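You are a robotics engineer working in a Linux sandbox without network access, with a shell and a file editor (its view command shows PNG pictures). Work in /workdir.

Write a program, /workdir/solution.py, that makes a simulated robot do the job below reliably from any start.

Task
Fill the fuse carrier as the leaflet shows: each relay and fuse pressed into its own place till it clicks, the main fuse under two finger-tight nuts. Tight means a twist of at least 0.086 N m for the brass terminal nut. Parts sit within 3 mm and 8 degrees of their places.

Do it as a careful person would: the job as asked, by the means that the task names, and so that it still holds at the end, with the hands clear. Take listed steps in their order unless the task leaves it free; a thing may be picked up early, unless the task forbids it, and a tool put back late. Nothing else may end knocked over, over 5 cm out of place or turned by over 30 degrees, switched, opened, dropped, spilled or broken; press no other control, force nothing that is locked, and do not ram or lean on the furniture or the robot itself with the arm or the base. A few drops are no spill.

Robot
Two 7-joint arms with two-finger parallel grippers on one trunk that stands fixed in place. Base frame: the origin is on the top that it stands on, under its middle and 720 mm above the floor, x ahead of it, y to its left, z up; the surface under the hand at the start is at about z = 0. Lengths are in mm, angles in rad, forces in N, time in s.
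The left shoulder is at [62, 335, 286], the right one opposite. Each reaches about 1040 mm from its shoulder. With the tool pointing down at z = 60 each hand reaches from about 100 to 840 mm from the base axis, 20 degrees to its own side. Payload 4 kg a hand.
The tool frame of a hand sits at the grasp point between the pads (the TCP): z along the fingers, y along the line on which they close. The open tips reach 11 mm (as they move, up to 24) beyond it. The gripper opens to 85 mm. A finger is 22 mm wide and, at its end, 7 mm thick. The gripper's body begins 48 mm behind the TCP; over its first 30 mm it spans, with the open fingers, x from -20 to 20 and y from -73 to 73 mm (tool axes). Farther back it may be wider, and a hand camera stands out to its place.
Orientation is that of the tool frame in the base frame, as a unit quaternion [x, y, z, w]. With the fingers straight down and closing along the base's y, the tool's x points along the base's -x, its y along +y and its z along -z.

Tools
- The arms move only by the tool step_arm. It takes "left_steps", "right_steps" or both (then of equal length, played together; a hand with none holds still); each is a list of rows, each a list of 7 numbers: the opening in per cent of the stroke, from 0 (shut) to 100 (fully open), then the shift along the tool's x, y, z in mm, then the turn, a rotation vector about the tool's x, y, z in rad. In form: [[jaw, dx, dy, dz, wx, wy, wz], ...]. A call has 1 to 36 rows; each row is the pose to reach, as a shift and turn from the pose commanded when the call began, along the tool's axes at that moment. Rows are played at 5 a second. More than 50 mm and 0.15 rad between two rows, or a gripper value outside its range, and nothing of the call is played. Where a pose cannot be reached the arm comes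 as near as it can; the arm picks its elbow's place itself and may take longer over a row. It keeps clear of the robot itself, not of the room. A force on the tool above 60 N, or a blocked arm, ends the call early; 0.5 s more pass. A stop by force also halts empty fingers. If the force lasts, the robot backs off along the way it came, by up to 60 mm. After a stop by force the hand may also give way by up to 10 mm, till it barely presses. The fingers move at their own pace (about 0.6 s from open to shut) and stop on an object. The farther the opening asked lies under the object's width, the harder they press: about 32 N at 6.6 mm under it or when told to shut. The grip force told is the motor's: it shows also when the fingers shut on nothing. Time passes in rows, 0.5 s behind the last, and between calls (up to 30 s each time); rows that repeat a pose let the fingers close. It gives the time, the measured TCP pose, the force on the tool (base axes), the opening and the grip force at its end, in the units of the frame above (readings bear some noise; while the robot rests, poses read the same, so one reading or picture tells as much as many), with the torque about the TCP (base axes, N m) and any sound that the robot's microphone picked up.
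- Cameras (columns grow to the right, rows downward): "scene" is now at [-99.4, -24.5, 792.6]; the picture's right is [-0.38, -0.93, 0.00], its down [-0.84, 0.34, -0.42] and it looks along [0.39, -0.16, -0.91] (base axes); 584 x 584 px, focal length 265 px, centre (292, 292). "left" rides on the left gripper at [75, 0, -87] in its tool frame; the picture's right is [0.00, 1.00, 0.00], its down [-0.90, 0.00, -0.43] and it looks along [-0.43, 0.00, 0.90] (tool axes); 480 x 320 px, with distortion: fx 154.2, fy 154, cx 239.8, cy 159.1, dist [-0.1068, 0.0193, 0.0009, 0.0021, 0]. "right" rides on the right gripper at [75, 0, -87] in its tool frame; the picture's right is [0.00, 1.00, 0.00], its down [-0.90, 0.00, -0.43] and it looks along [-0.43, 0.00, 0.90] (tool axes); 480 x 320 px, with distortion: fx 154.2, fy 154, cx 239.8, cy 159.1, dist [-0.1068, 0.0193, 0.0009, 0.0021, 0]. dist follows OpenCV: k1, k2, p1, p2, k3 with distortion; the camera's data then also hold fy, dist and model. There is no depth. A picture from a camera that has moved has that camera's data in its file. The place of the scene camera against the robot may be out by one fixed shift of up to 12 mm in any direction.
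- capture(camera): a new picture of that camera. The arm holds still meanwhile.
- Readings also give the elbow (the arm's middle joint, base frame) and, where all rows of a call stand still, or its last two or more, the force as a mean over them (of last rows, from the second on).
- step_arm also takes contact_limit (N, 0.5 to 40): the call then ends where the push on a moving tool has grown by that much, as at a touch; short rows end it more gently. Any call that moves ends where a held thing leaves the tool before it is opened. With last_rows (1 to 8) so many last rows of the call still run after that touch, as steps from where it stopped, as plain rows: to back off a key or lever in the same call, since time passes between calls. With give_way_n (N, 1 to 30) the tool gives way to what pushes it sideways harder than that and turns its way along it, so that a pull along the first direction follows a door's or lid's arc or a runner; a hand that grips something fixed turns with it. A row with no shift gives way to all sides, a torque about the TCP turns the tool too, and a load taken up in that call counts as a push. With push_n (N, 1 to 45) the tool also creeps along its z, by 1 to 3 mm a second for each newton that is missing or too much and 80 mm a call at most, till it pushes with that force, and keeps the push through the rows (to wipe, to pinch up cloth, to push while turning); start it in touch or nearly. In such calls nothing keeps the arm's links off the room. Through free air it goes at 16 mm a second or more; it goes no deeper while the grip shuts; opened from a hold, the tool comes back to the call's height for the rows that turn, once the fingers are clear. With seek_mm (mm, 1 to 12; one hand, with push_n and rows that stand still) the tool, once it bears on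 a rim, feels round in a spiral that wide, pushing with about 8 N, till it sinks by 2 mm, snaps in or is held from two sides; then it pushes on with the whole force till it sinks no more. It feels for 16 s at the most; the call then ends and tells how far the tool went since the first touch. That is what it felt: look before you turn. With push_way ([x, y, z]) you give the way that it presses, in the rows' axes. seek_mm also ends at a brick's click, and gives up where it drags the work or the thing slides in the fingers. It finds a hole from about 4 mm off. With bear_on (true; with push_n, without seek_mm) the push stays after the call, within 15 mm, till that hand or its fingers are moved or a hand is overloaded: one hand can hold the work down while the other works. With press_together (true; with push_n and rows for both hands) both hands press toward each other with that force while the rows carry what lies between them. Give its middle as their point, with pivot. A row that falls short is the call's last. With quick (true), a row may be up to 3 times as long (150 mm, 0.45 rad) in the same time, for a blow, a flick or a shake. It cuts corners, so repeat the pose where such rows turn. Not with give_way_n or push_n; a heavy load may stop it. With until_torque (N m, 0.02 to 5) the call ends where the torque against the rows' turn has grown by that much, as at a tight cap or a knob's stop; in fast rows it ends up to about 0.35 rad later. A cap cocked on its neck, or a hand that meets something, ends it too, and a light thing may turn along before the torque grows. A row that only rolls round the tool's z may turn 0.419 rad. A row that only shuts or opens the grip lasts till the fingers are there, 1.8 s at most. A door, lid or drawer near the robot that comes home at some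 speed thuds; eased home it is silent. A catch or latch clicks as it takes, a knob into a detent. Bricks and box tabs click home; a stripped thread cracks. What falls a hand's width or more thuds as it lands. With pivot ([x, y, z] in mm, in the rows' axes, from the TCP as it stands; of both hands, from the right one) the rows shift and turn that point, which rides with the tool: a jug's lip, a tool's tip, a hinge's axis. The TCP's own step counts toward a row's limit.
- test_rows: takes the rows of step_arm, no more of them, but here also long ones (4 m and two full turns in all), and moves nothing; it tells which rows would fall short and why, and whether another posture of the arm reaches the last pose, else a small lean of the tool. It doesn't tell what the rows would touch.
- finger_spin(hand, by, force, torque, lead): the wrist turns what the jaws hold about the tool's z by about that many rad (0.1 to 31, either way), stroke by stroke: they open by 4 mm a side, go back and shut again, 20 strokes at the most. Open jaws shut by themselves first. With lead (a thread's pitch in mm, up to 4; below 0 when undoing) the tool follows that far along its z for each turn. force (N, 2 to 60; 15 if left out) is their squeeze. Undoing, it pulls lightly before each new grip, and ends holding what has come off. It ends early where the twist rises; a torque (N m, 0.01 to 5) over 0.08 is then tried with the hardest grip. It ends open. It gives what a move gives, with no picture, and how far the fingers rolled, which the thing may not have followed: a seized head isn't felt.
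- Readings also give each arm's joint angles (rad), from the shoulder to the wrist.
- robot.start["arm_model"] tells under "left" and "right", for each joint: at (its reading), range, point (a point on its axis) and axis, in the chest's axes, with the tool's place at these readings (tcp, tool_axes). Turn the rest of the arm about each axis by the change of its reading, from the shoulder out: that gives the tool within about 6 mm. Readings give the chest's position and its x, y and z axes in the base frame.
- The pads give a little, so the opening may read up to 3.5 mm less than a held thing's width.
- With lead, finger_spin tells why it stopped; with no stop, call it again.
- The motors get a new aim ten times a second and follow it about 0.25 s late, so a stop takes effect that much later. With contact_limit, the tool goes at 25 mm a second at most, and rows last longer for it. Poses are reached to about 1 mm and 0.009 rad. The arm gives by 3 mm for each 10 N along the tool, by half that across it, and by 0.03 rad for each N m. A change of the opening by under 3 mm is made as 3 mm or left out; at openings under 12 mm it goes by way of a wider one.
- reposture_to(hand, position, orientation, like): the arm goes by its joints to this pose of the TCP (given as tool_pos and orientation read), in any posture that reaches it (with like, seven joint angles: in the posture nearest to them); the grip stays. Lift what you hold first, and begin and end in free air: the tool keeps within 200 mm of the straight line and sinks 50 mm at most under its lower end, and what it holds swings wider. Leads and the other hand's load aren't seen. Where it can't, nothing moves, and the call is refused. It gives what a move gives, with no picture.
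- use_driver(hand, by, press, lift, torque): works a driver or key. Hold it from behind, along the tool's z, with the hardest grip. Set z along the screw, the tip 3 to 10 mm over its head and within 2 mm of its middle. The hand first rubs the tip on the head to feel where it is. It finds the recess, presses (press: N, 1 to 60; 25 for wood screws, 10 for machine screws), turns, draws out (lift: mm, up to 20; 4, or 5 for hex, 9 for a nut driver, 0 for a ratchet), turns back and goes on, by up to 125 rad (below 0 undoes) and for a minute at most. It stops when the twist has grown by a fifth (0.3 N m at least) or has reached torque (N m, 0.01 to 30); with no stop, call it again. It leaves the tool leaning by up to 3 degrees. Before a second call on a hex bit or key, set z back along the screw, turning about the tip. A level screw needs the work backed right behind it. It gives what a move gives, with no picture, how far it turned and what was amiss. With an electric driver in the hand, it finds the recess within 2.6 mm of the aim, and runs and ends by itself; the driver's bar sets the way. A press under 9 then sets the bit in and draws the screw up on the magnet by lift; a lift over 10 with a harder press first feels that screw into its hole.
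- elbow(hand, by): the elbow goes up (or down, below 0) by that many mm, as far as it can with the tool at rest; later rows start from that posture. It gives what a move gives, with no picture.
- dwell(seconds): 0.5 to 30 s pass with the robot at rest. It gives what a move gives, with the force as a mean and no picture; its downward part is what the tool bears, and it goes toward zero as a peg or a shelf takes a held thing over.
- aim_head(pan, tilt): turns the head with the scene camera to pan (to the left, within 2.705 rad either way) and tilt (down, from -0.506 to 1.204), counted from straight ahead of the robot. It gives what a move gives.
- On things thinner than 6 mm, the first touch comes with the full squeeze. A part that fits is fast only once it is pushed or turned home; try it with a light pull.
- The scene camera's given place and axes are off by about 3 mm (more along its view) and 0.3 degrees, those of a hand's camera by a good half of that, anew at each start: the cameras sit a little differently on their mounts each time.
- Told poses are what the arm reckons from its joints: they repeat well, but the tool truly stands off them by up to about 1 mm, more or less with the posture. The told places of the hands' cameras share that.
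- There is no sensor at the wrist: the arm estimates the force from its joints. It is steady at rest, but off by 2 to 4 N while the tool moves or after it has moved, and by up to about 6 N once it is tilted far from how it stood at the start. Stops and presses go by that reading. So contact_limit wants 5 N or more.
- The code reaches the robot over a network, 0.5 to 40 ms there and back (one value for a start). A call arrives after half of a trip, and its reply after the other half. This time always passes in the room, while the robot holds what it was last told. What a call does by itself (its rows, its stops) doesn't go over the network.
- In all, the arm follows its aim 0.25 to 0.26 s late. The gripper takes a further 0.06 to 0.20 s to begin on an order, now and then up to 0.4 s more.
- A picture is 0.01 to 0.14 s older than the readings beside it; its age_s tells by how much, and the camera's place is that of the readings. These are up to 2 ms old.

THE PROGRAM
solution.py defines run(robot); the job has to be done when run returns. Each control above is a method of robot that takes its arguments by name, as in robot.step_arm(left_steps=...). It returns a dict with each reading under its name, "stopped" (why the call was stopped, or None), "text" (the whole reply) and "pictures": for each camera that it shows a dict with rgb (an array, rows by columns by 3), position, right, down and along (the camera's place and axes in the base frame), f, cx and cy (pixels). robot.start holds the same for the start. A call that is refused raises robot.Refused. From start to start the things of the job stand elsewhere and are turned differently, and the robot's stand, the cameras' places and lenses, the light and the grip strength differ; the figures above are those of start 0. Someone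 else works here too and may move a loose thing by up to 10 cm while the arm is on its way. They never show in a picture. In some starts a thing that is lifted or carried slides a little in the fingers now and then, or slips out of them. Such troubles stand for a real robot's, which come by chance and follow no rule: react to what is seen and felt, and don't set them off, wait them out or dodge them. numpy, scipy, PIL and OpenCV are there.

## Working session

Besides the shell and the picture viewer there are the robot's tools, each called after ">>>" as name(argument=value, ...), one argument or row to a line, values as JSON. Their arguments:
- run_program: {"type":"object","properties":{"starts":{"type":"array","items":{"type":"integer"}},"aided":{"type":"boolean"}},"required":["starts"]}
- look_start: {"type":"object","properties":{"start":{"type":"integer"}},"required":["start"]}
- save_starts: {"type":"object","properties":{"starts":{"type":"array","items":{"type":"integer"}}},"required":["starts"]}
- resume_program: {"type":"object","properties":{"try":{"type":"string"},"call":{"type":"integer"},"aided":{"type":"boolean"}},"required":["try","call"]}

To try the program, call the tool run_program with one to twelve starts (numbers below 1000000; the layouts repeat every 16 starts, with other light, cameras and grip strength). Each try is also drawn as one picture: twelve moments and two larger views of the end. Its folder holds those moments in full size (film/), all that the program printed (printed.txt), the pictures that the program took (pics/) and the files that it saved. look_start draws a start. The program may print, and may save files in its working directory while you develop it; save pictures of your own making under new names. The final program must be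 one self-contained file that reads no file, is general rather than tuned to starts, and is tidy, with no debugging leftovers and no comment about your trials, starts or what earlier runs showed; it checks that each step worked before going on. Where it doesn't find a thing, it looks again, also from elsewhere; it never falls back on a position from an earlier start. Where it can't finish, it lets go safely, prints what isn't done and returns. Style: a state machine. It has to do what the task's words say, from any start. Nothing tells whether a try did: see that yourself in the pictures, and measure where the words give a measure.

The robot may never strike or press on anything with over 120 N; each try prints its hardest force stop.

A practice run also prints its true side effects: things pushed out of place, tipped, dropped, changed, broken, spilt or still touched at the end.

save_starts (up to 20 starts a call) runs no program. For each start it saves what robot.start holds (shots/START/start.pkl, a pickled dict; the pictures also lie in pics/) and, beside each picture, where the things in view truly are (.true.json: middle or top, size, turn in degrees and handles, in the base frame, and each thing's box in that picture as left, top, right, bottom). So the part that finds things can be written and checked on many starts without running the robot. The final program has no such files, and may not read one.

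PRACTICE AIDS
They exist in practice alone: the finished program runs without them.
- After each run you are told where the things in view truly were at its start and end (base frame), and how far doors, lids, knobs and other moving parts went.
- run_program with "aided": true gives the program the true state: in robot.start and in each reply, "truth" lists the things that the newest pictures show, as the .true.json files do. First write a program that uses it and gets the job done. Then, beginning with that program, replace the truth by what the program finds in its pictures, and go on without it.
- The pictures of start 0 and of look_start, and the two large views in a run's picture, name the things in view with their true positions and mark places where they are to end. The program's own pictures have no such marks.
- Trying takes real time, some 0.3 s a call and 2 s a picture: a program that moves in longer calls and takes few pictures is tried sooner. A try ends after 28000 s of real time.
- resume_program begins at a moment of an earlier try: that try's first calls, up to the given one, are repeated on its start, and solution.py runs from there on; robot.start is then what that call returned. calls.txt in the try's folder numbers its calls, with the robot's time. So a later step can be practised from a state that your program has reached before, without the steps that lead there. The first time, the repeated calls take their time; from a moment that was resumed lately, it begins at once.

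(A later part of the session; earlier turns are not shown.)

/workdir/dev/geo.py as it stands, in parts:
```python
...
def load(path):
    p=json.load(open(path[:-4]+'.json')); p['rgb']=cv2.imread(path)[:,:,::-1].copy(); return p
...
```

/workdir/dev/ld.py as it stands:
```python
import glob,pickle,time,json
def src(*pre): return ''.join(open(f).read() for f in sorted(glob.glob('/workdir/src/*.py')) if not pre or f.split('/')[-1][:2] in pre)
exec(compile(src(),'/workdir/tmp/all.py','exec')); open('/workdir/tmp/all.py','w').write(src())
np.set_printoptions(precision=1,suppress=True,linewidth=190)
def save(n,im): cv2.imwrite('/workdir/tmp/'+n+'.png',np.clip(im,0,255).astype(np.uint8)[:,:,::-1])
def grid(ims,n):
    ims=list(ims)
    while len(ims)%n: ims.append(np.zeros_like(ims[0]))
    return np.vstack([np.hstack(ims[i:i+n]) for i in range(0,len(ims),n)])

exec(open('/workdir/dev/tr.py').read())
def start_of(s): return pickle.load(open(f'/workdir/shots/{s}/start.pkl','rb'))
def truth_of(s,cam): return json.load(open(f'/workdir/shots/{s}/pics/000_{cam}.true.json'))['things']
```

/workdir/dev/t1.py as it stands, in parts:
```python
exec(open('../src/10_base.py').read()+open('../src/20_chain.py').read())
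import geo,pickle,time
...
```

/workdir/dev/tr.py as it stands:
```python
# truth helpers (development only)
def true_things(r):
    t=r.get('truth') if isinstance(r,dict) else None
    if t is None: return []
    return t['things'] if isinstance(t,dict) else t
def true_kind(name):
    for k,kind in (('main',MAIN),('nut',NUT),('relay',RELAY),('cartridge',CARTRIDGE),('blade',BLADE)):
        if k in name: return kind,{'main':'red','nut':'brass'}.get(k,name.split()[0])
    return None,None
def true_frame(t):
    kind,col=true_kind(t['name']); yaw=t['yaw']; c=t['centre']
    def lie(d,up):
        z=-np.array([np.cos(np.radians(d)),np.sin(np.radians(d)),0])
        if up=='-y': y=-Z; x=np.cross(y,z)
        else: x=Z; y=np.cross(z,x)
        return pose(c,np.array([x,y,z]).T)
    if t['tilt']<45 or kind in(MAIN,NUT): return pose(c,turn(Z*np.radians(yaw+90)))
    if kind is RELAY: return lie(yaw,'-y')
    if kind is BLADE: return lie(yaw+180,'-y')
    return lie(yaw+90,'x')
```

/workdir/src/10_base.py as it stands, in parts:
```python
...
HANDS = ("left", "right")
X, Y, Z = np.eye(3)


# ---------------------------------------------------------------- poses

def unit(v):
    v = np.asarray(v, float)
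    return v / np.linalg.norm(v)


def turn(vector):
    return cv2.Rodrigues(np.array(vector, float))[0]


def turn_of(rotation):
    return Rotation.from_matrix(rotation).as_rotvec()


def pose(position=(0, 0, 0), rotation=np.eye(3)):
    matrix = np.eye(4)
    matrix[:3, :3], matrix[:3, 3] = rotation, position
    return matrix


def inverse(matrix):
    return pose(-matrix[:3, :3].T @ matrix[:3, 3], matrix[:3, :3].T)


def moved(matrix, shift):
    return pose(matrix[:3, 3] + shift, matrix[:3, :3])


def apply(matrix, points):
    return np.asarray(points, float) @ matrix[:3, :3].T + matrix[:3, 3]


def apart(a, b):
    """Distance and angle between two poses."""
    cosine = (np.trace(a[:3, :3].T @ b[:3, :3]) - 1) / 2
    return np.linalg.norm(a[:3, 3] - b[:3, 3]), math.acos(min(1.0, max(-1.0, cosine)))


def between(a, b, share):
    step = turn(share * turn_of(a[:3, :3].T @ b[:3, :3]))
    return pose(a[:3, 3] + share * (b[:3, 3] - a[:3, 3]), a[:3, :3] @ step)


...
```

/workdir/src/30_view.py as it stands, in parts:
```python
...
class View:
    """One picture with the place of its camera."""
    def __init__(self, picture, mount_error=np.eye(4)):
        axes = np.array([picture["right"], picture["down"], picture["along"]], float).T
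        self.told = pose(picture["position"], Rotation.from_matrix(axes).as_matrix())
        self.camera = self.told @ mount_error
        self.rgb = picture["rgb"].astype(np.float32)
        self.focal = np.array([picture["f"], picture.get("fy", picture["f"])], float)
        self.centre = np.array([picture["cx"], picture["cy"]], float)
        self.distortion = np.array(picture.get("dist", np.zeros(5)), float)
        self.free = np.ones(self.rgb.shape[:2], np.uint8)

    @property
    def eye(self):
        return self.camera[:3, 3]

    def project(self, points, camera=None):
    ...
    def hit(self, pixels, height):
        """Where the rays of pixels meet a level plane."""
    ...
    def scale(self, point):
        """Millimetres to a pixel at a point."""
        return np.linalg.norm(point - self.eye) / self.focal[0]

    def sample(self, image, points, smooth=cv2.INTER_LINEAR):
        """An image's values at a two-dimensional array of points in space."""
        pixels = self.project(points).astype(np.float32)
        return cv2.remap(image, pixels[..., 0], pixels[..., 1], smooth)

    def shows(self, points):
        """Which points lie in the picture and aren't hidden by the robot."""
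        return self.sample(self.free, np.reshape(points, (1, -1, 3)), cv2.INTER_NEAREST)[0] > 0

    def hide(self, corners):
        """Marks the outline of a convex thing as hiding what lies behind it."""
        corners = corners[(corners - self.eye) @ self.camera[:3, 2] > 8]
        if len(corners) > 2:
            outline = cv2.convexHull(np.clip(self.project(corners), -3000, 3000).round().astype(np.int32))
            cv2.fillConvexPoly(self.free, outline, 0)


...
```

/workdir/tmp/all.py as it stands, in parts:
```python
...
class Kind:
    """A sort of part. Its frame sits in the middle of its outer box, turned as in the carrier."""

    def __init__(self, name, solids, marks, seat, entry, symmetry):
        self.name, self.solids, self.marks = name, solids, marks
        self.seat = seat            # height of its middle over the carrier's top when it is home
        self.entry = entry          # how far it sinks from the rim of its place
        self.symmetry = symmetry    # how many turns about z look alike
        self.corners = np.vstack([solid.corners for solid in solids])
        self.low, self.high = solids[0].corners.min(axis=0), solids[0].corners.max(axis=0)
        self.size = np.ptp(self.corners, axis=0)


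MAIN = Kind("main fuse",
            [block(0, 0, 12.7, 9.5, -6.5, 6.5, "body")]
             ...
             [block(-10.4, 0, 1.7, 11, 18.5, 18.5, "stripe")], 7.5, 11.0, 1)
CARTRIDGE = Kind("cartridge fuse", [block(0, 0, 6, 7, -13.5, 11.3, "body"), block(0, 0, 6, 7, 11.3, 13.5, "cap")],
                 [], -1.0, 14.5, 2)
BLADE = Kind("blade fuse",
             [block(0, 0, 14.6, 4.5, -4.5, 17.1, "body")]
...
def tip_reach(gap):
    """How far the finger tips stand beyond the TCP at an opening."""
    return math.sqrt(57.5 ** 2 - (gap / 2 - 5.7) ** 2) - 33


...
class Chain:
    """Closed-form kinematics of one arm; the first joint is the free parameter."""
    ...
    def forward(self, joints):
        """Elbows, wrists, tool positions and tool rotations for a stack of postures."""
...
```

View /workdir/tmp/a.png

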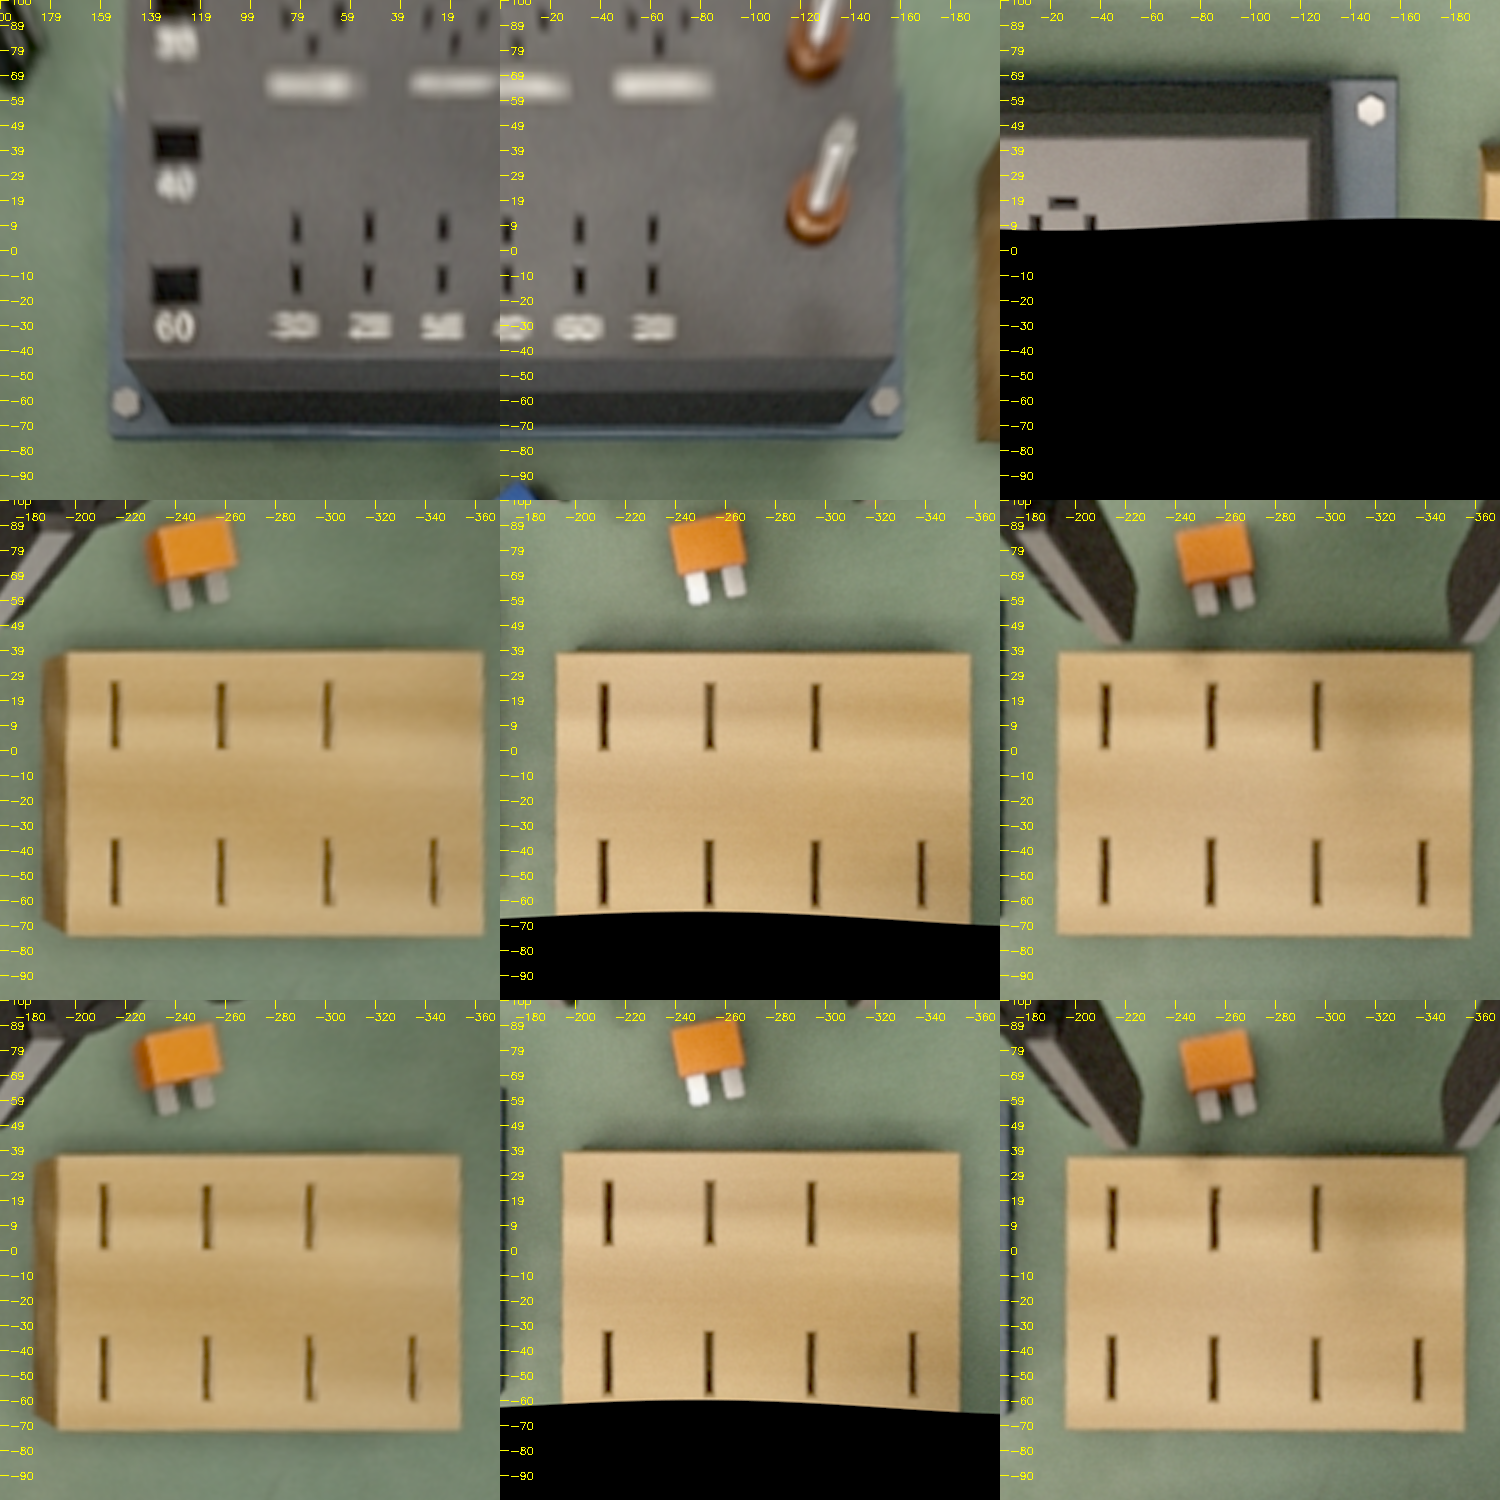

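```bash
cd /workdir/src; python3 - <<'E'
s=open('10_base.py').read()
s=s.replace('''def apply(matrix, points):''','''def backed(tool, distance):
    """A tool pose drawn back along its fingers."""
    return moved(tool, -distance * tool[:3, 2])


def twisted(matrix, vector):
    """A pose turned about its own origin by a rotation vector in the outer axes."""
    return pose(matrix[:3, 3], turn(vector) @ matrix[:3, :3])


def apply(matrix, points):''')
s=s.replace('''X, Y, Z = np.eye(3)
''','''X, Y, Z = np.eye(3)
DOWN = np.diag([-1.0, 1.0, -1.0])


class Trouble(Exception):
    """A step didn't work out; the message says how that showed."""
''')
s=s.replace('''def pose(position''','''def turn_onto(a, b):
    """The least rotation that takes direction a to direction b."""
    axis = np.cross(a, b)
    if np.linalg.norm(axis) < 1e-9:
        axis = np.cross(a, np.eye(3)[np.abs(a).argmin()])
    return turn(unit(axis) * math.acos(np.clip(np.dot(unit(a), unit(b)), -1, 1)))


def pose(position''')
open('10_base.py','w').write(s)
E
cat > 15_shapes.py <<'E'
# ---------------------------------------------------------------- shapes

class Solid:
    """A box, or with a radius a cylinder about its frame's z."""

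    def __init__(self, frame, half, radius=0.0, material=None):
        self.frame, self.half, self.radius, self.material = frame, np.array(half, float), radius, material

    def placed(self, frame):
        return Solid(frame @ self.frame, self.half, self.radius, self.material)

    def corners(self, margin=0.0):
        if self.radius:
            angles = np.arange(12) * math.pi / 6
            ring = (self.radius + margin) * np.c_[np.cos(angles), np.sin(angles)]
        else:
            ring = (self.half[:2] + margin) * [(-1, -1), (1, -1), (1, 1), (-1, 1)]
        height = self.half[2] + margin
        return apply(self.frame, np.c_[np.vstack([ring, ring]), np.repeat([-height, height], len(ring))])


def block(x, y, half_x, half_y, low, high, material=None):
    return Solid(pose((x, y, (low + high) / 2)), (half_x, half_y, (high - low) / 2), 0, material)


def disc(x, y, radius, low, high, material=None):
    return Solid(pose((x, y, (low + high) / 2)), (0, 0, (high - low) / 2), radius, material)


def rod(start, end, radius):
    span = np.subtract(end, start)
    return Solid(pose(start + span / 2, turn_onto(Z, span)), (0, 0, np.linalg.norm(span) / 2), radius)


def placed(solids, frame):
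    return [solid.placed(frame) for solid in solids]


class Bulk:
    """Many solids, for distance queries."""

    def __init__(self, solids):
        self.solids = solids
        frames = np.array([solid.frame for solid in solids]).reshape(-1, 4, 4)
        self.axes = frames[:, :3, :3].transpose(1, 2, 0).reshape(3, -1).astype(np.float32)
        self.origins = np.einsum("bi,bij->jb", frames[:, :3, 3], frames[:, :3, :3]).astype(np.float32)
        self.halves = np.array([solid.half for solid in solids], np.float32).reshape(-1, 3).T
        self.radii = np.array([solid.radius for solid in solids], np.float32)

    def distances(self, points):
        local = (np.reshape(points, (-1, 3)).astype(np.float32) @ self.axes).reshape(np.size(points) // 3, 3, -1)
        out = np.maximum(np.abs(local - self.origins) - self.halves, 0) ** 2
        return np.sqrt(np.maximum(np.sqrt(out[:, 0] + out[:, 1]) - self.radii, 0) ** 2 + out[:, 2])

    def distance(self, points):
        """Each point's distance from the nearest solid; zero inside one."""
        return self.distances(points).min(axis=1, initial=1e4).reshape(np.shape(points)[:-1])

    def near(self, point, reach):
        return Bulk([solid for solid, far in zip(self.solids, self.distances(point)[0]) if far < reach])


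class Kind:
    """A sort of part. Its frame sits in the middle of its outer box, turned as in the carrier."""

    def __init__(self, name, solids, marks, rests, seat, entry, symmetry):
        self.name, self.solids = name, solids
        self.marks = marks          # flat patches on it: holes and print
        self.rests = rests          # the directions that may point up when it lies; the likeliest comes first
        self.seat = seat            # height of its middle over the carrier's top when it is home
        self.entry = entry          # how far it sinks from the rim of its place
        self.symmetry = symmetry    # how many turns about z fit the place
        self.corners = np.vstack([solid.corners() for solid in solids])
        core = np.vstack([solid.corners() for solid in solids if solid.material != "metal"])
        self.low, self.high = core.min(axis=0), core.max(axis=0)


MAIN = Kind("main fuse",
            [block(0, 0, 12.7, 9.5, -6.5, 6.5, "body")]
            + [block(x, 0, 10.8, 8, -3.3, -1.8, "metal") for x in (-23.5, 23.5)],
            [disc(x, 0, 4.6, -3.3, -1.8, "hole") for x in (-25.4, 25.4)], (Z, Y), 8.6, 16.2, 2)
NUT = Kind("nut", [disc(0, 0, 7.1, -3.5, 5.5, "body"), disc(0, 0, 8.5, -5.5, -3.5, "body")],
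           [], (Z, -Z, X), 12.6, 14.4, 12)
RELAY = Kind("relay",
             [block(0, 0, 14, 14, -7.5, 18.5, "body"), block(8, 0, 0.4, 3.15, -18.5, -7.5, "metal")]
             + [block(x, y, 3.15, 0.4, -18.5, -7.5, "metal") for x, y in ((0, 8.4), (0, -8.4), (-8.4, 0))],
             [], (-Y, X, Z, -Z), 7.5, 11.0, 1)
CARTRIDGE = Kind("cartridge fuse", [block(0, 0, 6, 7, -13.5, 11.3, "body"), block(0, 0, 6, 7, 11.3, 13.5, "cap")],
                 [], (X, Y, Z, -Z), -1.0, 14.5, 2)
BLADE = Kind("blade fuse",
             [block(0, 0, 14.6, 4.5, -4.5, 17.1, "body")]
             + [block(x, 0, 4, 0.4, -17.1, -4.5, "metal") for x in (-8, 8)], [], (-Y, X, Z, -Z), 4.5, 12.6, 2)

# The leaflet's steps in their order: kind, colour and place (x ahead, y to the left) on the carrier.
LEAFLET = (
    [(MAIN, "red", 0, -107.5), (NUT, "brass", -25.4, -107.5), (NUT, "brass", 25.4, -107.5)]
    + [(RELAY, colour, 40, 76 - 45 * i) for i, colour in enumerate(("black", "grey", "black", "blue"))]
    + [(CARTRIDGE, colour, 45 - 45 * i, 119) for i, colour in enumerate(("pink", "green", "yellow"))]
    + [(BLADE, colour, -35, 81 - 23 * i)
       for i, colour in enumerate(("green", "yellow", "red", "orange", "yellow", "blue", "green"))])
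SORTS = list(dict.fromkeys((kind, colour) for kind, colour, _, _ in LEAFLET))

# The carrier's frame lies in the middle of its top. Openings are x, y and their half sizes.
CARRIER_HEIGHT = 42.0
OPENINGS = np.array(
    [(x, y, 7, 8) for kind, _, x, y in LEAFLET if kind is CARTRIDGE]
    + [(x + dx, y + dy, hx, hy) for kind, _, x, y in LEAFLET if kind is RELAY
       for dx, dy, hx, hy in ((0, 8.4, 4.4, 1.7), (0, -8.4, 4.4, 1.7), (8, 0, 1.7, 4.4), (-8.4, 0, 4.4, 1.7))]
    + [(x + dx, y, 5.3, 1.7) for kind, _, x, y in LEAFLET if kind is BLADE for dx in (-8, 8)])
HOUSING = block(0, 0, 68.5, 135, -36, 0)
STUDS = [disc(x, y, radius, 0, high) for kind, _, x, y in LEAFLET if kind is NUT
         for radius, high in ((9, 5), (4, 21.5))]
CABLE = np.array([(64, 50, -12), (88, 44, -14), (108, 22, -20), (118, 0, -24), (120, -30, -24)], float)
CARRIER = ([HOUSING, block(0, 0, 71.5, 157, -42, -36)]
           + [disc(x, y, 6, -36, -31) for x in (-58, 58) for y in (-147, 147)]
           + [rod(a, b, 9) for a, b in zip(CABLE, CABLE[1:])])

# The rack's frame lies in the middle of its top, the leaflet's in the middle of its foot.
RACK = block(0, 0, 56.5, 83, -18, 0)
RACK_HEIGHT = 18.0
SHEET_SLOPE = pose(rotation=turn(-0.94 * Y))
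SHEET = block(162, 0, 166, 212, -6, 2).placed(SHEET_SLOPE)
SHEET_STAND = [SHEET, block(120, 0, 75, 212, 0, 60), block(160, 0, 35, 212, 60, 170)]

# The robot's own post and mast, in the base frame.
POST = [disc(0, 0, 49, 0, 40), block(-16, 0, 95, 24, 40, 106), rod((-30, 0, 100), (-140, 0, 740), 40),
        block(-150, 0, 70, 100, 740, 850)]

CAMERA_MOUNT = pose((75, 0, -87.2), Rotation.from_matrix(
    np.array([Y, (-0.9026, 0, -0.4305), (-0.4305, 0, 0.9026)]).T).as_matrix())
FULL_GAP = 85.0
PAD_HALF = 11.0


def tip_reach(gap):
    """How far the finger tips stand beyond the TCP at an opening."""
    return math.sqrt(57.5 ** 2 - (gap / 2 - 5.7) ** 2) - 33


@functools.lru_cache(maxsize=None)
def hand_solids(gap):
    """The gripper and its camera in the tool frame; the fingers come first."""
    tip, half = tip_reach(gap), gap / 2
    finger = [(11, half, half + 7.5, tip - 5, tip), (11, half, half + 12.5, tip - 31, tip - 5),
              (14, half, half + 22, tip - 38, tip - 31), (20, half, half + 35, tip - 48, tip - 38),
              (20, min(half, 10), min(half + 50, 76), -48, tip - 48)]
    return ([block(0, side * (inner + outer) / 2, x, (outer - inner) / 2, low, high)
             for x, inner, outer, low, high in finger for side in (-1, 1)]
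            + [block(0, 0, 20, 75, -85, -48), block(0, 0, 22, 45, -100, -85), block(0, 0, 41, 45, -145, -100),
               block(-41, 0, 14, 19, -119, -81), block(55, 0, 15, 8, -125, -100), block(86, 0, 18, 14, -114, -80)])


@functools.lru_cache(maxsize=None)
def hand_bulk(gap):
    return Bulk(hand_solids(gap))


@functools.lru_cache(maxsize=None)
def hand_points(gap):
    """Points on the hand's skin, closest on the fingers, and the extra room that each of them wants."""
    points = []
    for solid in hand_solids(gap):
        step = 3.7 if solid.frame[2, 3] > tip_reach(gap) - 31 else 11
        axes = [np.linspace(-half, half, math.ceil(2 * half / step) + 1) for half in solid.half]
        grid = np.stack(np.meshgrid(*axes), axis=-1).reshape(-1, 3)
        points.append(apply(solid.frame, grid[(np.abs(grid) == solid.half).any(axis=1)]))
    points = np.vstack(points)
    return points, np.clip(0.15 * (tip_reach(gap) - points[:, 2] - 35), 0, 12)


def hand_clearance(tool, gap, bulk):
    """How much room the hand has in a pose."""
    points, extra = hand_points(round(gap))
    return float((bulk.distance(apply(tool, points)) - extra).min())


E
cat > 25_room.py <<'E'
# ---------------------------------------------------------------- what stands and lies about

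class Thing:
    """A part that has been seen."""

    def __init__(self, kind, colour, frame, merit=0.0, others=()):
        self.kind, self.colour, self.frame = kind, colour, frame
        self.merit = merit          # how well the pictures bear it out, from 0 to 1
        self.others = others        # the other sorts that it might be
        self.blur = 0.0             # millimetres to a pixel in the best picture of it

    @property
    def middle(self):
        return self.frame[:3, 3]

    @property
    def sort(self):
        return self.kind, self.colour

    def solids(self):
        return placed(self.kind.solids, self.frame)


class Room:
    """The bench and all that is known to be on it."""

    def __init__(self, shoulders):
        self.columns = [disc(x, y, 50, 0, z + 50) for x, y, z in shoulders]
        self.bench = None           # lowest and highest x and y
        self.carrier = self.leaflet = self.rack = None
        self.loose = []
        self.fitted = {}

    def fixtures(self):
        solids = POST + self.columns
        for shape, frame in ((CARRIER + STUDS, self.carrier), (SHEET_STAND, self.leaflet), ([RACK], self.rack)):
            if frame is not None:
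                solids = solids + placed(shape, frame)
        return solids

    def bounds(self):
        """The top, and walls round the bench's far edge and its sides."""
        (_, right), (far, left) = self.bench
        return [block(0, 0, 3000, 3000, -500, 0), block(far + 500, 0, 500, 3000, 0, 2000),
                block(0, right - 500, 3000, 500, 0, 2000), block(0, left + 500, 3000, 500, 0, 2000)]

    def parts(self, but=None):
        return [solid for thing in self.loose + list(self.fitted.values()) if thing is not but
                for solid in thing.solids()]

    def solids(self, but=None):
        return self.bounds() + self.fixtures() + self.parts(but)

    def on_bench(self, points, margin):
        flat = np.asarray(points)[..., :2]
        return ((flat > self.bench[0] + margin) & (flat < self.bench[1] - margin)).all(axis=-1)

    def tops(self):
        """The raised level faces that a part may lie on: their frames and half sizes."""
        faces = ((self.carrier, HOUSING.half[:2]), (self.rack, RACK.half[:2]))
        return [(frame, half) for frame, half in faces if frame is not None]


E
python3 - <<'E'
s=open('/workdir/src/30_view.py').read()
i=s.index('    def hide(self'); 
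head=s[:i]
head=head.replace('''        self.free = np.ones(self.rgb.shape[:2], np.uint8)
''','''        self.free = np.ones(self.rgb.shape[:2], np.uint8)     # not hidden by the robot
        self.bare = self.free.copy()                          # nothing but the bench's top is expected
''')
head=head.replace('''    def shows(self, points):
        """Which points lie in the picture and aren't hidden by the robot."""
        return self.sample(self.free, np.reshape(points, (1, -1, 3)), cv2.INTER_NEAREST)[0] > 0
''','''    def shows(self, points, mask=None):
        """Which points lie in the picture and aren't hidden."""
        points = np.asarray(points, float)
        pixels = self.project(points).round().astype(int)
        inside = ((pixels >= 0) & (pixels < self.free.shape[::-1])).all(axis=-1)
        inside &= (points - self.eye) @ self.camera[:3, 2] > 8
        pixels[~inside] = 0
        return inside & ((self.free if mask is None else mask)[pixels[..., 1], pixels[..., 0]] > 0)
''')
open('/workdir/src/30_view.py','w').write(head+'''    def cover(self, solids, margin):
        """The mask of the pixels that some solids take up."""
        mask = np.zeros_like(self.free)
        for solid in solids:
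            corners = solid.corners(margin)
            low, high = np.split(corners, 2)
            cuts = np.linspace(0, 1, math.ceil(solid.half[2] / 25) + 2)[:, None, None]
            rings = low + cuts * (high - low)
            rings = rings[:, :, None] + np.arange(6)[:, None] / 6 * (np.roll(rings, 1, axis=1) - rings)[:, :, None]
            rings = rings.reshape(len(cuts), -1, 3)
            ahead = (rings - self.eye) @ self.camera[:3, 2] > 8
            pixels = np.clip(self.project(rings), -3000, 3000).round().astype(np.int32)
            for i in range(len(cuts) - 1):
                outline = pixels[i:i + 2][ahead[i:i + 2]]
                if len(outline) > 2:
                    cv2.fillConvexPoly(mask, cv2.convexHull(outline), 1)
        return mask

    def expect(self, room):
        """Notes where the bare top should show."""
        height, width = self.free.shape
        pixels = np.stack(np.meshgrid(np.arange(2, width, 4), np.arange(2, height, 4)), axis=-1)
        on_top = room.on_bench(self.hit(pixels, 0), 8).astype(np.uint8)
        self.bare = cv2.resize(on_top, (width, height), interpolation=cv2.INTER_NEAREST) & self.free
        self.bare &= 1 - self.cover(room.fixtures(), 2.5)


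def level_grid(frame, xs, ys):
    """Points of a frame's xy plane; rows go with x, columns with y."""
    x, y = np.meshgrid(xs, ys, indexing="ij")
    return apply(frame, np.stack([x, y, np.zeros_like(x)], axis=-1))


def soft_box(offsets, half, blur):
    return 0.5 * (np.tanh((offsets + half) / blur) - np.tanh((offsets - half) / blur))


def ramp(values, low, high):
    return np.clip((values - low) / (high - low), 0, 1)


def greenness(rgb):
    return (rgb[..., 1] - np.maximum(rgb[..., 0], rgb[..., 2])) / (rgb[..., 1] + 8)


def climb(score, start, steps, rounds):
    """Pattern search for the greatest score; the steps are halved once in each round."""
    best, steps = np.array(start, float), np.array(steps, float)
    top = score(best)
    for _ in range(rounds):
        for _ in range(12):
            before = top
            for step in np.diag(steps):
                for trial in (best + step, best - step):
                    value = score(trial)
                    if value > top:
                        best, top = trial, value
                        break
            if top == before:
                break
        steps /= 2
    return best, top


''')
E
cat > 35_furniture.py <<'E'
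# ---------------------------------------------------------------- finding the bench, carrier, leaflet and rack

def find_bench(view):
    """Outline of the green bench top as lowest and highest x and y."""
    xs, ys = np.arange(-300, 1000, 5.0), np.arange(-1200, 1200, 5.0)
    green = (greenness(view.sample(view.rgb, level_grid(pose(), xs, ys))) > 0.06).astype(np.uint8)
    green = cv2.morphologyEx(green, cv2.MORPH_OPEN, np.ones((9, 9), np.uint8))
    rows, columns = np.nonzero(green)
    if len(rows) < 5000:
        return None
    return np.array([[xs[rows.min()], ys[columns.min()]], [xs[rows.max()], ys[columns.max()]]])


def foreign(view, grid):
    """For points in space: 1 where the picture shows something else than the top, -1 on it, 0 where hidden."""
    return (1 - 2 * ramp(greenness(view.sample(view.rgb, grid)), 0.03, 0.1)) * view.shows(grid).astype(np.float32)


def best_match(frames, xs, ys, template_xs, template_ys, score_map):
    """The frame and score of the best match over some level frames; score_map rates all shifts on a grid."""
    best = (-np.inf, None)
    for frame in frames:
        score = score_map(level_grid(frame, xs, ys))
        i, j = np.unravel_index(score.argmax(), score.shape)
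        if score[i, j] > best[0]:
            best = (score[i, j], frame @ pose((xs[i] - template_xs[0], ys[j] - template_ys[0], 0)))
    return best


def find_carrier(view, bench):
    """The carrier's frame from afar: a slab with two rows of white labels."""
    step = 3.0
    x, y = np.arange(-90, 90.1, step), np.arange(-177, 177.1, step)
    slab = np.outer(soft_box(x, 70, 3), soft_box(y, 148, 6)).astype(np.float32)
    labels = sum(np.outer(soft_box(x - at, 4, 3), soft_box(y - 10, 80, 4)) for at in (17, -59))
    labels = labels[8:-8, 16:-16].astype(np.float32)

    def score_map(grid):
        blue = view.sample(view.rgb, grid)[8:-8, 16:-16, 2]
        return (cv2.matchTemplate(foreign(view, grid), slab, cv2.TM_CCOEFF_NORMED)
                + cv2.matchTemplate(blue, labels, cv2.TM_CCOEFF_NORMED))

    frames = [pose(Z * CARRIER_HEIGHT, turn(Z * yaw)) for yaw in np.radians(np.arange(-24, 25, 3))]
    score, frame = best_match(frames, np.arange(0, bench[1, 0] - 100, step), np.arange(*bench[:, 1], step),
                              x, y, score_map)
    return frame if score > 0.9 else None


def find_leaflet(view, room):
    """The leaflet's frame: a big pale sheet with the green top before it and on both sides."""
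    sheet = level_grid(SHEET_SLOPE, np.arange(3, 200, 10.0), np.arange(-205, 206, 10.0)).reshape(1, -1, 3)
    sides = level_grid(SHEET_SLOPE, np.arange(3, 200, 10.0), (-245, -235, -225, -215, 215, 225, 235, 245))
    before = level_grid(SHEET_SLOPE, np.arange(-37, 0, 10.0), np.arange(-245, 246, 10.0))
    around = np.hstack([sides.reshape(1, -1, 3), before.reshape(1, -1, 3)])

    def frame_at(place):
        return pose((place[0], place[1], 0), turn(Z * place[2]))

    def score(place):
        frame = frame_at(place)
        return (foreign(view, apply(frame, sheet)).sum() - foreign(view, apply(frame, around)).sum()) / sheet.shape[1]

    (_, right), (far, left) = room.bench
    starts = [(x, y, 0) for x in np.arange(room.carrier[0, 3] + 110, far - 120, 25)
              for y in np.arange(right + 260, left - 260, 40)]
    if not starts:
        return None
    place, top = climb(score, max(starts, key=score), (12, 20, 0.06), 4)
    return frame_at(place) if top > 0.5 else None


def wooden(rgb):
    red, green, blue = np.moveaxis(rgb + 1, -1, 0)
    return (blue < 0.8 * red) & (blue > 0.15 * red) & (green > 0.6 * red) & (green < 0.92 * red)


def find_rack(views, carrier):
    """The rack's frame: the wooden block beside the carrier."""
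    step = 1.0 if min(view.eye[2] for view in views) < 500 else 2.0
    x, y = np.arange(-70, 70.1, step), np.arange(-96, 96.1, step)
    inner = np.outer(soft_box(x, RACK.half[0], 1.5), soft_box(y, RACK.half[1], 1.5))
    template = ((2 * inner - 1) / inner.sum()).astype(np.float32)
    woods = [wooden(view.rgb).astype(np.float32) for view in views]

    def score_map(grid):
        seen = np.array([view.shows(grid) for view in views])
        wood = np.array([view.sample(image, grid) for view, image in zip(views, woods)])
        votes = (2 * np.where(seen, wood, 1).min(axis=0) - 1) * seen.any(axis=0)
        return cv2.matchTemplate(votes.astype(np.float32), template, cv2.TM_CCORR)

    level = moved(carrier, Z * (RACK_HEIGHT - CARRIER_HEIGHT))
    score, frame = best_match([level], np.arange(-220, 220, step), np.arange(-480, 480, step), x, y, score_map)
    if score < 0.25:
        return None
    frames = [twisted(frame, Z * yaw) for yaw in np.radians(np.arange(-12, 12.1, 1))]
    return best_match(frames, np.arange(-90, 90, step), np.arange(-116, 116, step), x, y, score_map)[1]


def openings_in(view, carrier, reach):
    """The carrier's openings that a near picture shows, as points on the carrier and their pixels.

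    The whole pattern is matched first, up to reach from where it is expected, then each opening on its own.
    """
    grey = view.rgb.mean(axis=2)
    x, y = np.arange(-62, 62.1), np.arange(-80, 135.1)
    pattern = sum(np.outer(soft_box(x - ox, hx, 1), soft_box(y - oy, hy, 1)) for ox, oy, hx, hy in OPENINGS[3:])
    pattern = (pattern - cv2.GaussianBlur(pattern, (0, 0), 4)).astype(np.float32)

    def score_map(grid):
        flat = view.sample(grey, grid) + 4
        darkness = 1 - flat / (cv2.medianBlur(flat.clip(0, 255).astype(np.uint8), 15) + 1.0)
        return cv2.matchTemplate((ramp(darkness, 0.1, 0.6) * view.shows(grid)).astype(np.float32), pattern, cv2.TM_CCORR)

    if reach:
        frames = [twisted(carrier, Z * yaw) for yaw in np.radians(np.arange(-4.5, 4.6, 1.5))]
        carrier = best_match(frames, np.arange(x[0] - reach, x[-1] + reach), np.arange(y[0] - reach, y[-1] + reach),
                             x, y, score_map)[1]
    points, pixels, step, play = [], [], 0.25, 14
    for ox, oy, hx, hy in OPENINGS:
        x, y = (np.arange(-half - 2.25, half + 2.26, step) for half in (hx, hy))
        x, y = x - x.mean(), y - y.mean()
        centre = carrier @ pose((ox, oy, 0))
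        if view.scale(centre[:3, 3]) > 1.9 or not view.shows(level_grid(centre, x[[0, -1]], y[[0, -1]])).all():
            continue
        template = (1 - np.outer(soft_box(x, hx, 1), soft_box(y, hy, 1))).astype(np.float32)
        xs, ys = (v[0] + step * np.arange(-play, len(v) + play) for v in (x, y))
        match = cv2.matchTemplate(view.sample(grey, level_grid(centre, xs, ys), cv2.INTER_CUBIC), template,
                                  cv2.TM_CCOEFF_NORMED)
        peak = np.array(np.unravel_index(match.argmax(), match.shape))
        if match.max() > 0.82 and peak.min() > 0 and peak.max() < 2 * play:
            shift = step * (np.array(ndimage.center_of_mass(np.maximum(match - match.max() + 0.02, 0))) - play)
            points.append((ox, oy, 0))
            pixels.append(view.project(apply(centre, [*shift, 0])))
    return np.array(points).reshape(-1, 3), np.array(pixels).reshape(-1, 2)


def nudged(frame, twist):
    return frame @ pose(twist[:3], turn(twist[3:]))


def fit_carrier(views, sightings, carrier, carrier_play, mount_play):
    """Fits the carrier's frame and a correction of the camera's place to the openings seen.

    The plays say how far each of the six shifts and turns may be off.
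    """
    plays = np.concatenate([carrier_play, mount_play])

    def misfit(values):
        twist = values * plays
        frame, error = nudged(carrier, twist[:6]), nudged(np.eye(4), twist[6:])
        errors = [(view.project(apply(frame, points), view.camera @ error) - pixels).ravel() / 0.25
                  for view, (points, pixels) in zip(views, sightings)]
        return np.concatenate(errors + [values])

    twist = least_squares(misfit, np.zeros(12), loss="soft_l1").x * plays
    return nudged(carrier, twist[:6]), nudged(np.eye(4), twist[6:])


E
cat > 45_arm.py <<'E'
# ---------------------------------------------------------------- moving the arms

# Balls that enclose an arm: shares of the upper arm and forearm, and places in the tool frame, with their radii.
UPPER_BALLS = np.array([(0.35, 58), (0.55, 58), (0.72, 58), (0.87, 58), (1.0, 62)])
FORE_BALLS = np.array([(0.25, 52), (0.5, 48), (0.75, 48), (1.0, 52)])
WRIST_BALLS = np.array([(0, 0, -255, 48), (0, 0, -200, 50), (30, 0, -175, 42)], float)
HAND_BALLS = np.array([(0, 0, -120, 60), (86, 0, -97, 29), (-40, 0, -100, 28), (0, 45, -62, 41), (0, -45, -62, 41),
                       (0, 32, -25, 32), (0, -32, -25, 32), (0, 20, 8, 25), (0, -20, 8, 25), (0, 0, 28, 33)], float)
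BALL_RADII = np.concatenate([UPPER_BALLS[:, 1], FORE_BALLS[:, 1], WRIST_BALLS[:, 3], HAND_BALLS[:, 3]])
LINKS = slice(0, len(BALL_RADII) - len(HAND_BALLS))
HAND = slice(LINKS.stop, None)
TRAVEL_MARGIN = 14.0


def travel_cost(a, b):
    """About the time for a move by the joints."""
    span = np.abs(a - b)
    return 0.7 * span.max(axis=-1) + 0.1 * span.sum(axis=-1)


class Station:
    """The postures in which an arm can go straight through some poses, each row with its cost."""

    def __init__(self, arm, poses, postures, costs):
        self.arm, self.poses, self.postures, self.costs = arm, poses, postures, costs

    def __bool__(self):
        return len(self.costs) > 0

    def costs_from(self, joints):
        return self.costs + travel_cost(joints[..., None, :], self.postures[:, 0])

    def cost(self):
        return self.costs_from(self.arm.joints).min()

    def only(self, rows):
        return Station(self.arm, self.poses, self.postures[rows], self.costs[rows])


class Arm:
    """One arm with its hand, its camera and what it holds."""

    def __init__(self, rig, hand):
        self.rig, self.hand = rig, hand
        self.chain = Chain(rig.readings["arm_model"][hand], np.array(rig.readings["chest position"]))
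        self.aim, self.opening = self.tool, min(self.gap, FULL_GAP)
        self.mount_error = np.eye(4)
        self.load = None            # the thing that it holds
        self.grip = None            # that thing's frame in the tool frame
        self.random = np.random.default_rng(0)

    def reading(self, name):
        return np.array(self.rig.readings[f"{self.hand}_{name}"], float)

    @property
    def tool(self):
        return pose(self.reading("tool_pos"), Rotation.from_quat(self.reading("orientation")).as_matrix())

    @property
    def joints(self):
        return self.reading("joint angles")

    @property
    def gap(self):
        return float(np.clip(self.reading("finger_gap"), 0, FULL_GAP))

    @property
    def other(self):
        return next(arm for arm in self.rig.arms if arm is not self)

    # ------------------------------------------------ its shape

    def balls(self, joints):
        elbow, wrist, tcp, rotation = (part[:, None] for part in self.chain.forward(joints))
        riding = np.vstack([WRIST_BALLS, HAND_BALLS])[:, :3] @ rotation[:, 0].transpose(0, 2, 1) + tcp
        upper = self.chain.shoulder + UPPER_BALLS[:, :1] * (elbow - self.chain.shoulder)
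        return np.concatenate([upper, elbow + FORE_BALLS[:, :1] * (wrist - elbow), riding], axis=1)

    def solids(self, joints=None):
        """The links and the hand as they stand, or would in a posture."""
        elbow, wrist, tcp, rotation = (part[0] for part in self.chain.forward(self.joints if joints is None else joints))
        tool = self.tool if joints is None else pose(tcp, rotation)
        upper, fore = unit(elbow - self.chain.shoulder), unit(wrist - elbow)
        links = [rod(self.chain.shoulder - 45 * upper, elbow + 50 * upper, 60),
                 rod(elbow - 45 * fore, wrist + 45 * fore, 52),
                 disc(0, 0, 50, -self.chain.hand - 45, -145).placed(tool),
                 block(35, 0, 35, 46, -190, -150).placed(tool)]
        return links + placed(hand_solids(round(self.gap)), tool)

    def clearance(self, joints, bulk, which=slice(None)):
        """How far the arm stays from the solids and from its own upper arm, in each of a stack of postures."""
        balls = self.balls(joints)
        room = (bulk.distance(balls[:, which]) - BALL_RADII[which]).min(axis=1)
        own = np.linalg.norm(balls[:, HAND, None] - balls[:, None, :len(UPPER_BALLS)], axis=-1)
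        return np.minimum(room, (own - BALL_RADII[HAND, None] - UPPER_BALLS[:, 1]).min(axis=(1, 2)))

    # ------------------------------------------------ planning

    def discomfort(self, joints):
        """The cost of postures near a joint's end or a singularity, or with the elbow low."""
        slack = self.chain.slack(joints)
        cost = 3 * np.maximum(0.4 - slack, 0).sum(axis=1) + 4 * np.maximum(0.35 - np.abs(joints[:, 5]), 0)
        cost += 2 * np.maximum(0.2 - np.abs(joints[:, 1]), 0) + 6 * np.maximum(0.6 - joints[:, 3], 0)
        cost += np.maximum(480 - self.chain.forward(joints)[0][:, 2], 0) / 150
        return np.where((slack.min(axis=1) > 0.03) & (joints[:, 3] > 0.25), cost, np.inf)

    def station(self, poses, bulk=None):
        """The ways to stand at the first of some poses so that straight moves reach the others."""
        postures, costs = None, None
        for tool in reversed(poses):
            joints = self.chain.postures(tool)
            if not len(joints):
                return Station(self, poses, np.zeros((0, len(poses), 7)), np.zeros(0))
            cost = self.discomfort(joints)
            if bulk is not None:
                room = self.clearance(joints, bulk, LINKS)
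                cost = np.where(room > 4, cost + np.maximum(30 - room, 0) / 20, np.inf)
            if postures is None:
                postures, costs = joints[:, None], cost
            else:
                jump = np.abs(joints[:, None] - postures[:, 0]).max(axis=-1)
                nearest = jump.argmin(axis=1)
                jump = jump.min(axis=1)
                costs = np.where(jump < 0.8, np.maximum(costs[nearest], cost) + jump, np.inf)
                postures = np.concatenate([joints[:, None], postures[nearest]], axis=1)
        return Station(self, poses, postures, costs).only(np.isfinite(costs))

    @staticmethod
    def path_through(waypoints):
        legs = [np.linspace(a, b, math.ceil(np.abs(b - a) @ (14, 14, 11, 11, 6, 6, 2)) + 2)
                for a, b in zip(waypoints, waypoints[1:])]
        return legs

    def passable(self, waypoints, bulk):
        path = np.vstack(self.path_through(waypoints))
        room = self.clearance(path, bulk)
        if self.load:
            tcp = self.chain.forward(path)[2]
            low, high = self.rig.room.bench
            inside = np.minimum(tcp[:, :2] - low - 60, high - 150 - tcp[:, :2]).min(axis=1)
            room = np.minimum(room, np.minimum(inside, 450 - tcp[:, 2]))
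        needed = np.minimum(room[0] - 2 + 15 * np.abs(path - path[0]).max(axis=1),
                            room[-1] - 2 + 15 * np.abs(path - path[-1]).max(axis=1))
        return bool((room >= np.minimum(needed, TRAVEL_MARGIN)).all())

    def route(self, goal, bulk):
        """Waypoints of a free path by the joints, or None."""
        start = self.joints
        if self.passable([start, goal], bulk):
            return [start, goal]
        for spread in (0.15, 0.3, 0.5, 0.8):
            detours = []
            for _ in range(30):
                shift = self.random.normal(0, spread, 7) + self.random.normal(0, spread / 2, (2, 7))
                shares = self.random.uniform((0, 0.6), (0.4, 1))[:, None]
                vias = np.clip(start + shares * (goal - start) + shift * (1, 1, 1, 1, 1, 1, 0.3),
                               self.chain.range[:, 0] + 0.15, self.chain.range[:, 1] - 0.15)
                detours += [np.array([start, *vias, goal]), np.array([start, vias.mean(axis=0), goal])]
            for waypoints in sorted(detours, key=lambda w: travel_cost(w[:-1], w[1:]).sum() + 0.3 * len(w)):
                if self.clearance(waypoints[1:-1], bulk).min() > TRAVEL_MARGIN and self.passable(waypoints, bulk):
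                    return list(waypoints)
        return None

    def obstacles(self):
        return Bulk(self.rig.room.bounds() + self.rig.room.fixtures() + self.other.solids() + [
            Solid(thing.frame, np.ptp(thing.kind.corners, axis=0) / 2)
            for thing in self.rig.room.loose + list(self.rig.room.fitted.values())])

    # ------------------------------------------------ moving

    def follow(self, waypoints):
        """Moves by the joints, in stretches over which the tool keeps near a straight line."""
        for path in self.path_through(waypoints):
            _, _, tcp, rotation = self.chain.forward(path)
            i = 0
            while i < len(path) - 1:
                for j in range(len(path) - 1, i, -1):
                    stray = np.linalg.norm(tcp[i:j + 1] - np.linspace(tcp[i], tcp[j], j - i + 1), axis=1).max()
                    if stray < 150 and tcp[i:j + 1, 2].min() > min(tcp[i, 2], tcp[j, 2]) - 30:
                        break
                self.rig.call("reposture_to", hand=self.hand, position=tcp[j].tolist(), like=path[j].tolist(),
                              orientation=Rotation.from_matrix(rotation[j]).as_quat().tolist())
                self.aim, i = pose(tcp[j], rotation[j]), j
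                if self.rig.stopped or np.abs(self.joints - path[j]).max() > 0.5:
                    self.aim = self.tool
                    raise Trouble(f"the {self.hand} arm didn't get there: {self.rig.stopped or 'another posture'}")
                self.check_hold()

    def make_way(self, solids, wanted):
        """Moves to the nearest posture that leaves some solids the wanted room."""
        bulk, avoid = self.obstacles(), Bulk(solids)
        if self.clearance(self.joints, avoid)[0] > wanted / 3:
            return
        goals = self.joints + self.random.normal(0, 1, (500, 7)) * np.linspace(0.1, 0.9, 500)[:, None] * (
            1, 1, 1, 1, 0.6, 0.6, 0)
        goals = goals[(self.chain.slack(goals)[:, :6] > 0.2).all(axis=1)]
        goals = goals[(self.clearance(goals, avoid) > wanted) & (self.clearance(goals, bulk) > 40)]
        for goal in goals[np.argsort(travel_cost(goals, self.joints) + self.discomfort(goals).clip(0, 9))[:8]]:
            waypoints = self.route(goal, bulk)
            if waypoints:
                return self.follow(waypoints)
        raise Trouble(f"the {self.hand} arm can't make way")

    def travel(self, station, alone=False):
        """Goes through free air to a station's first pose. The other arm makes way unless it has to stay."""
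        costs = station.costs_from(self.joints)
        in_way = Bulk(self.other.solids())
        crowding = np.min([self.clearance(station.postures[:, k], in_way, LINKS) for k in (0, -1)], axis=0)
        costs = costs + np.where(crowding < 15, np.inf if alone else 1.0, 0)
        for attempt, row in enumerate(np.argsort(costs)[:8]):
            postures = station.postures[row]
            if not alone:
                needed = [solid for joints in postures for solid in self.solids(joints)]
                self.other.make_way(needed + (self.solids() if attempt else []), 90 + 30 * min(attempt, 4))
            waypoints = self.route(postures[0], self.obstacles()) if np.isfinite(costs[row]) else None
            if waypoints:
                return self.follow(waypoints)
        raise Trouble(f"the {self.hand} arm finds no free way")

    def rows_to(self, target, pace):
        distance, angle = apart(self.aim, target)
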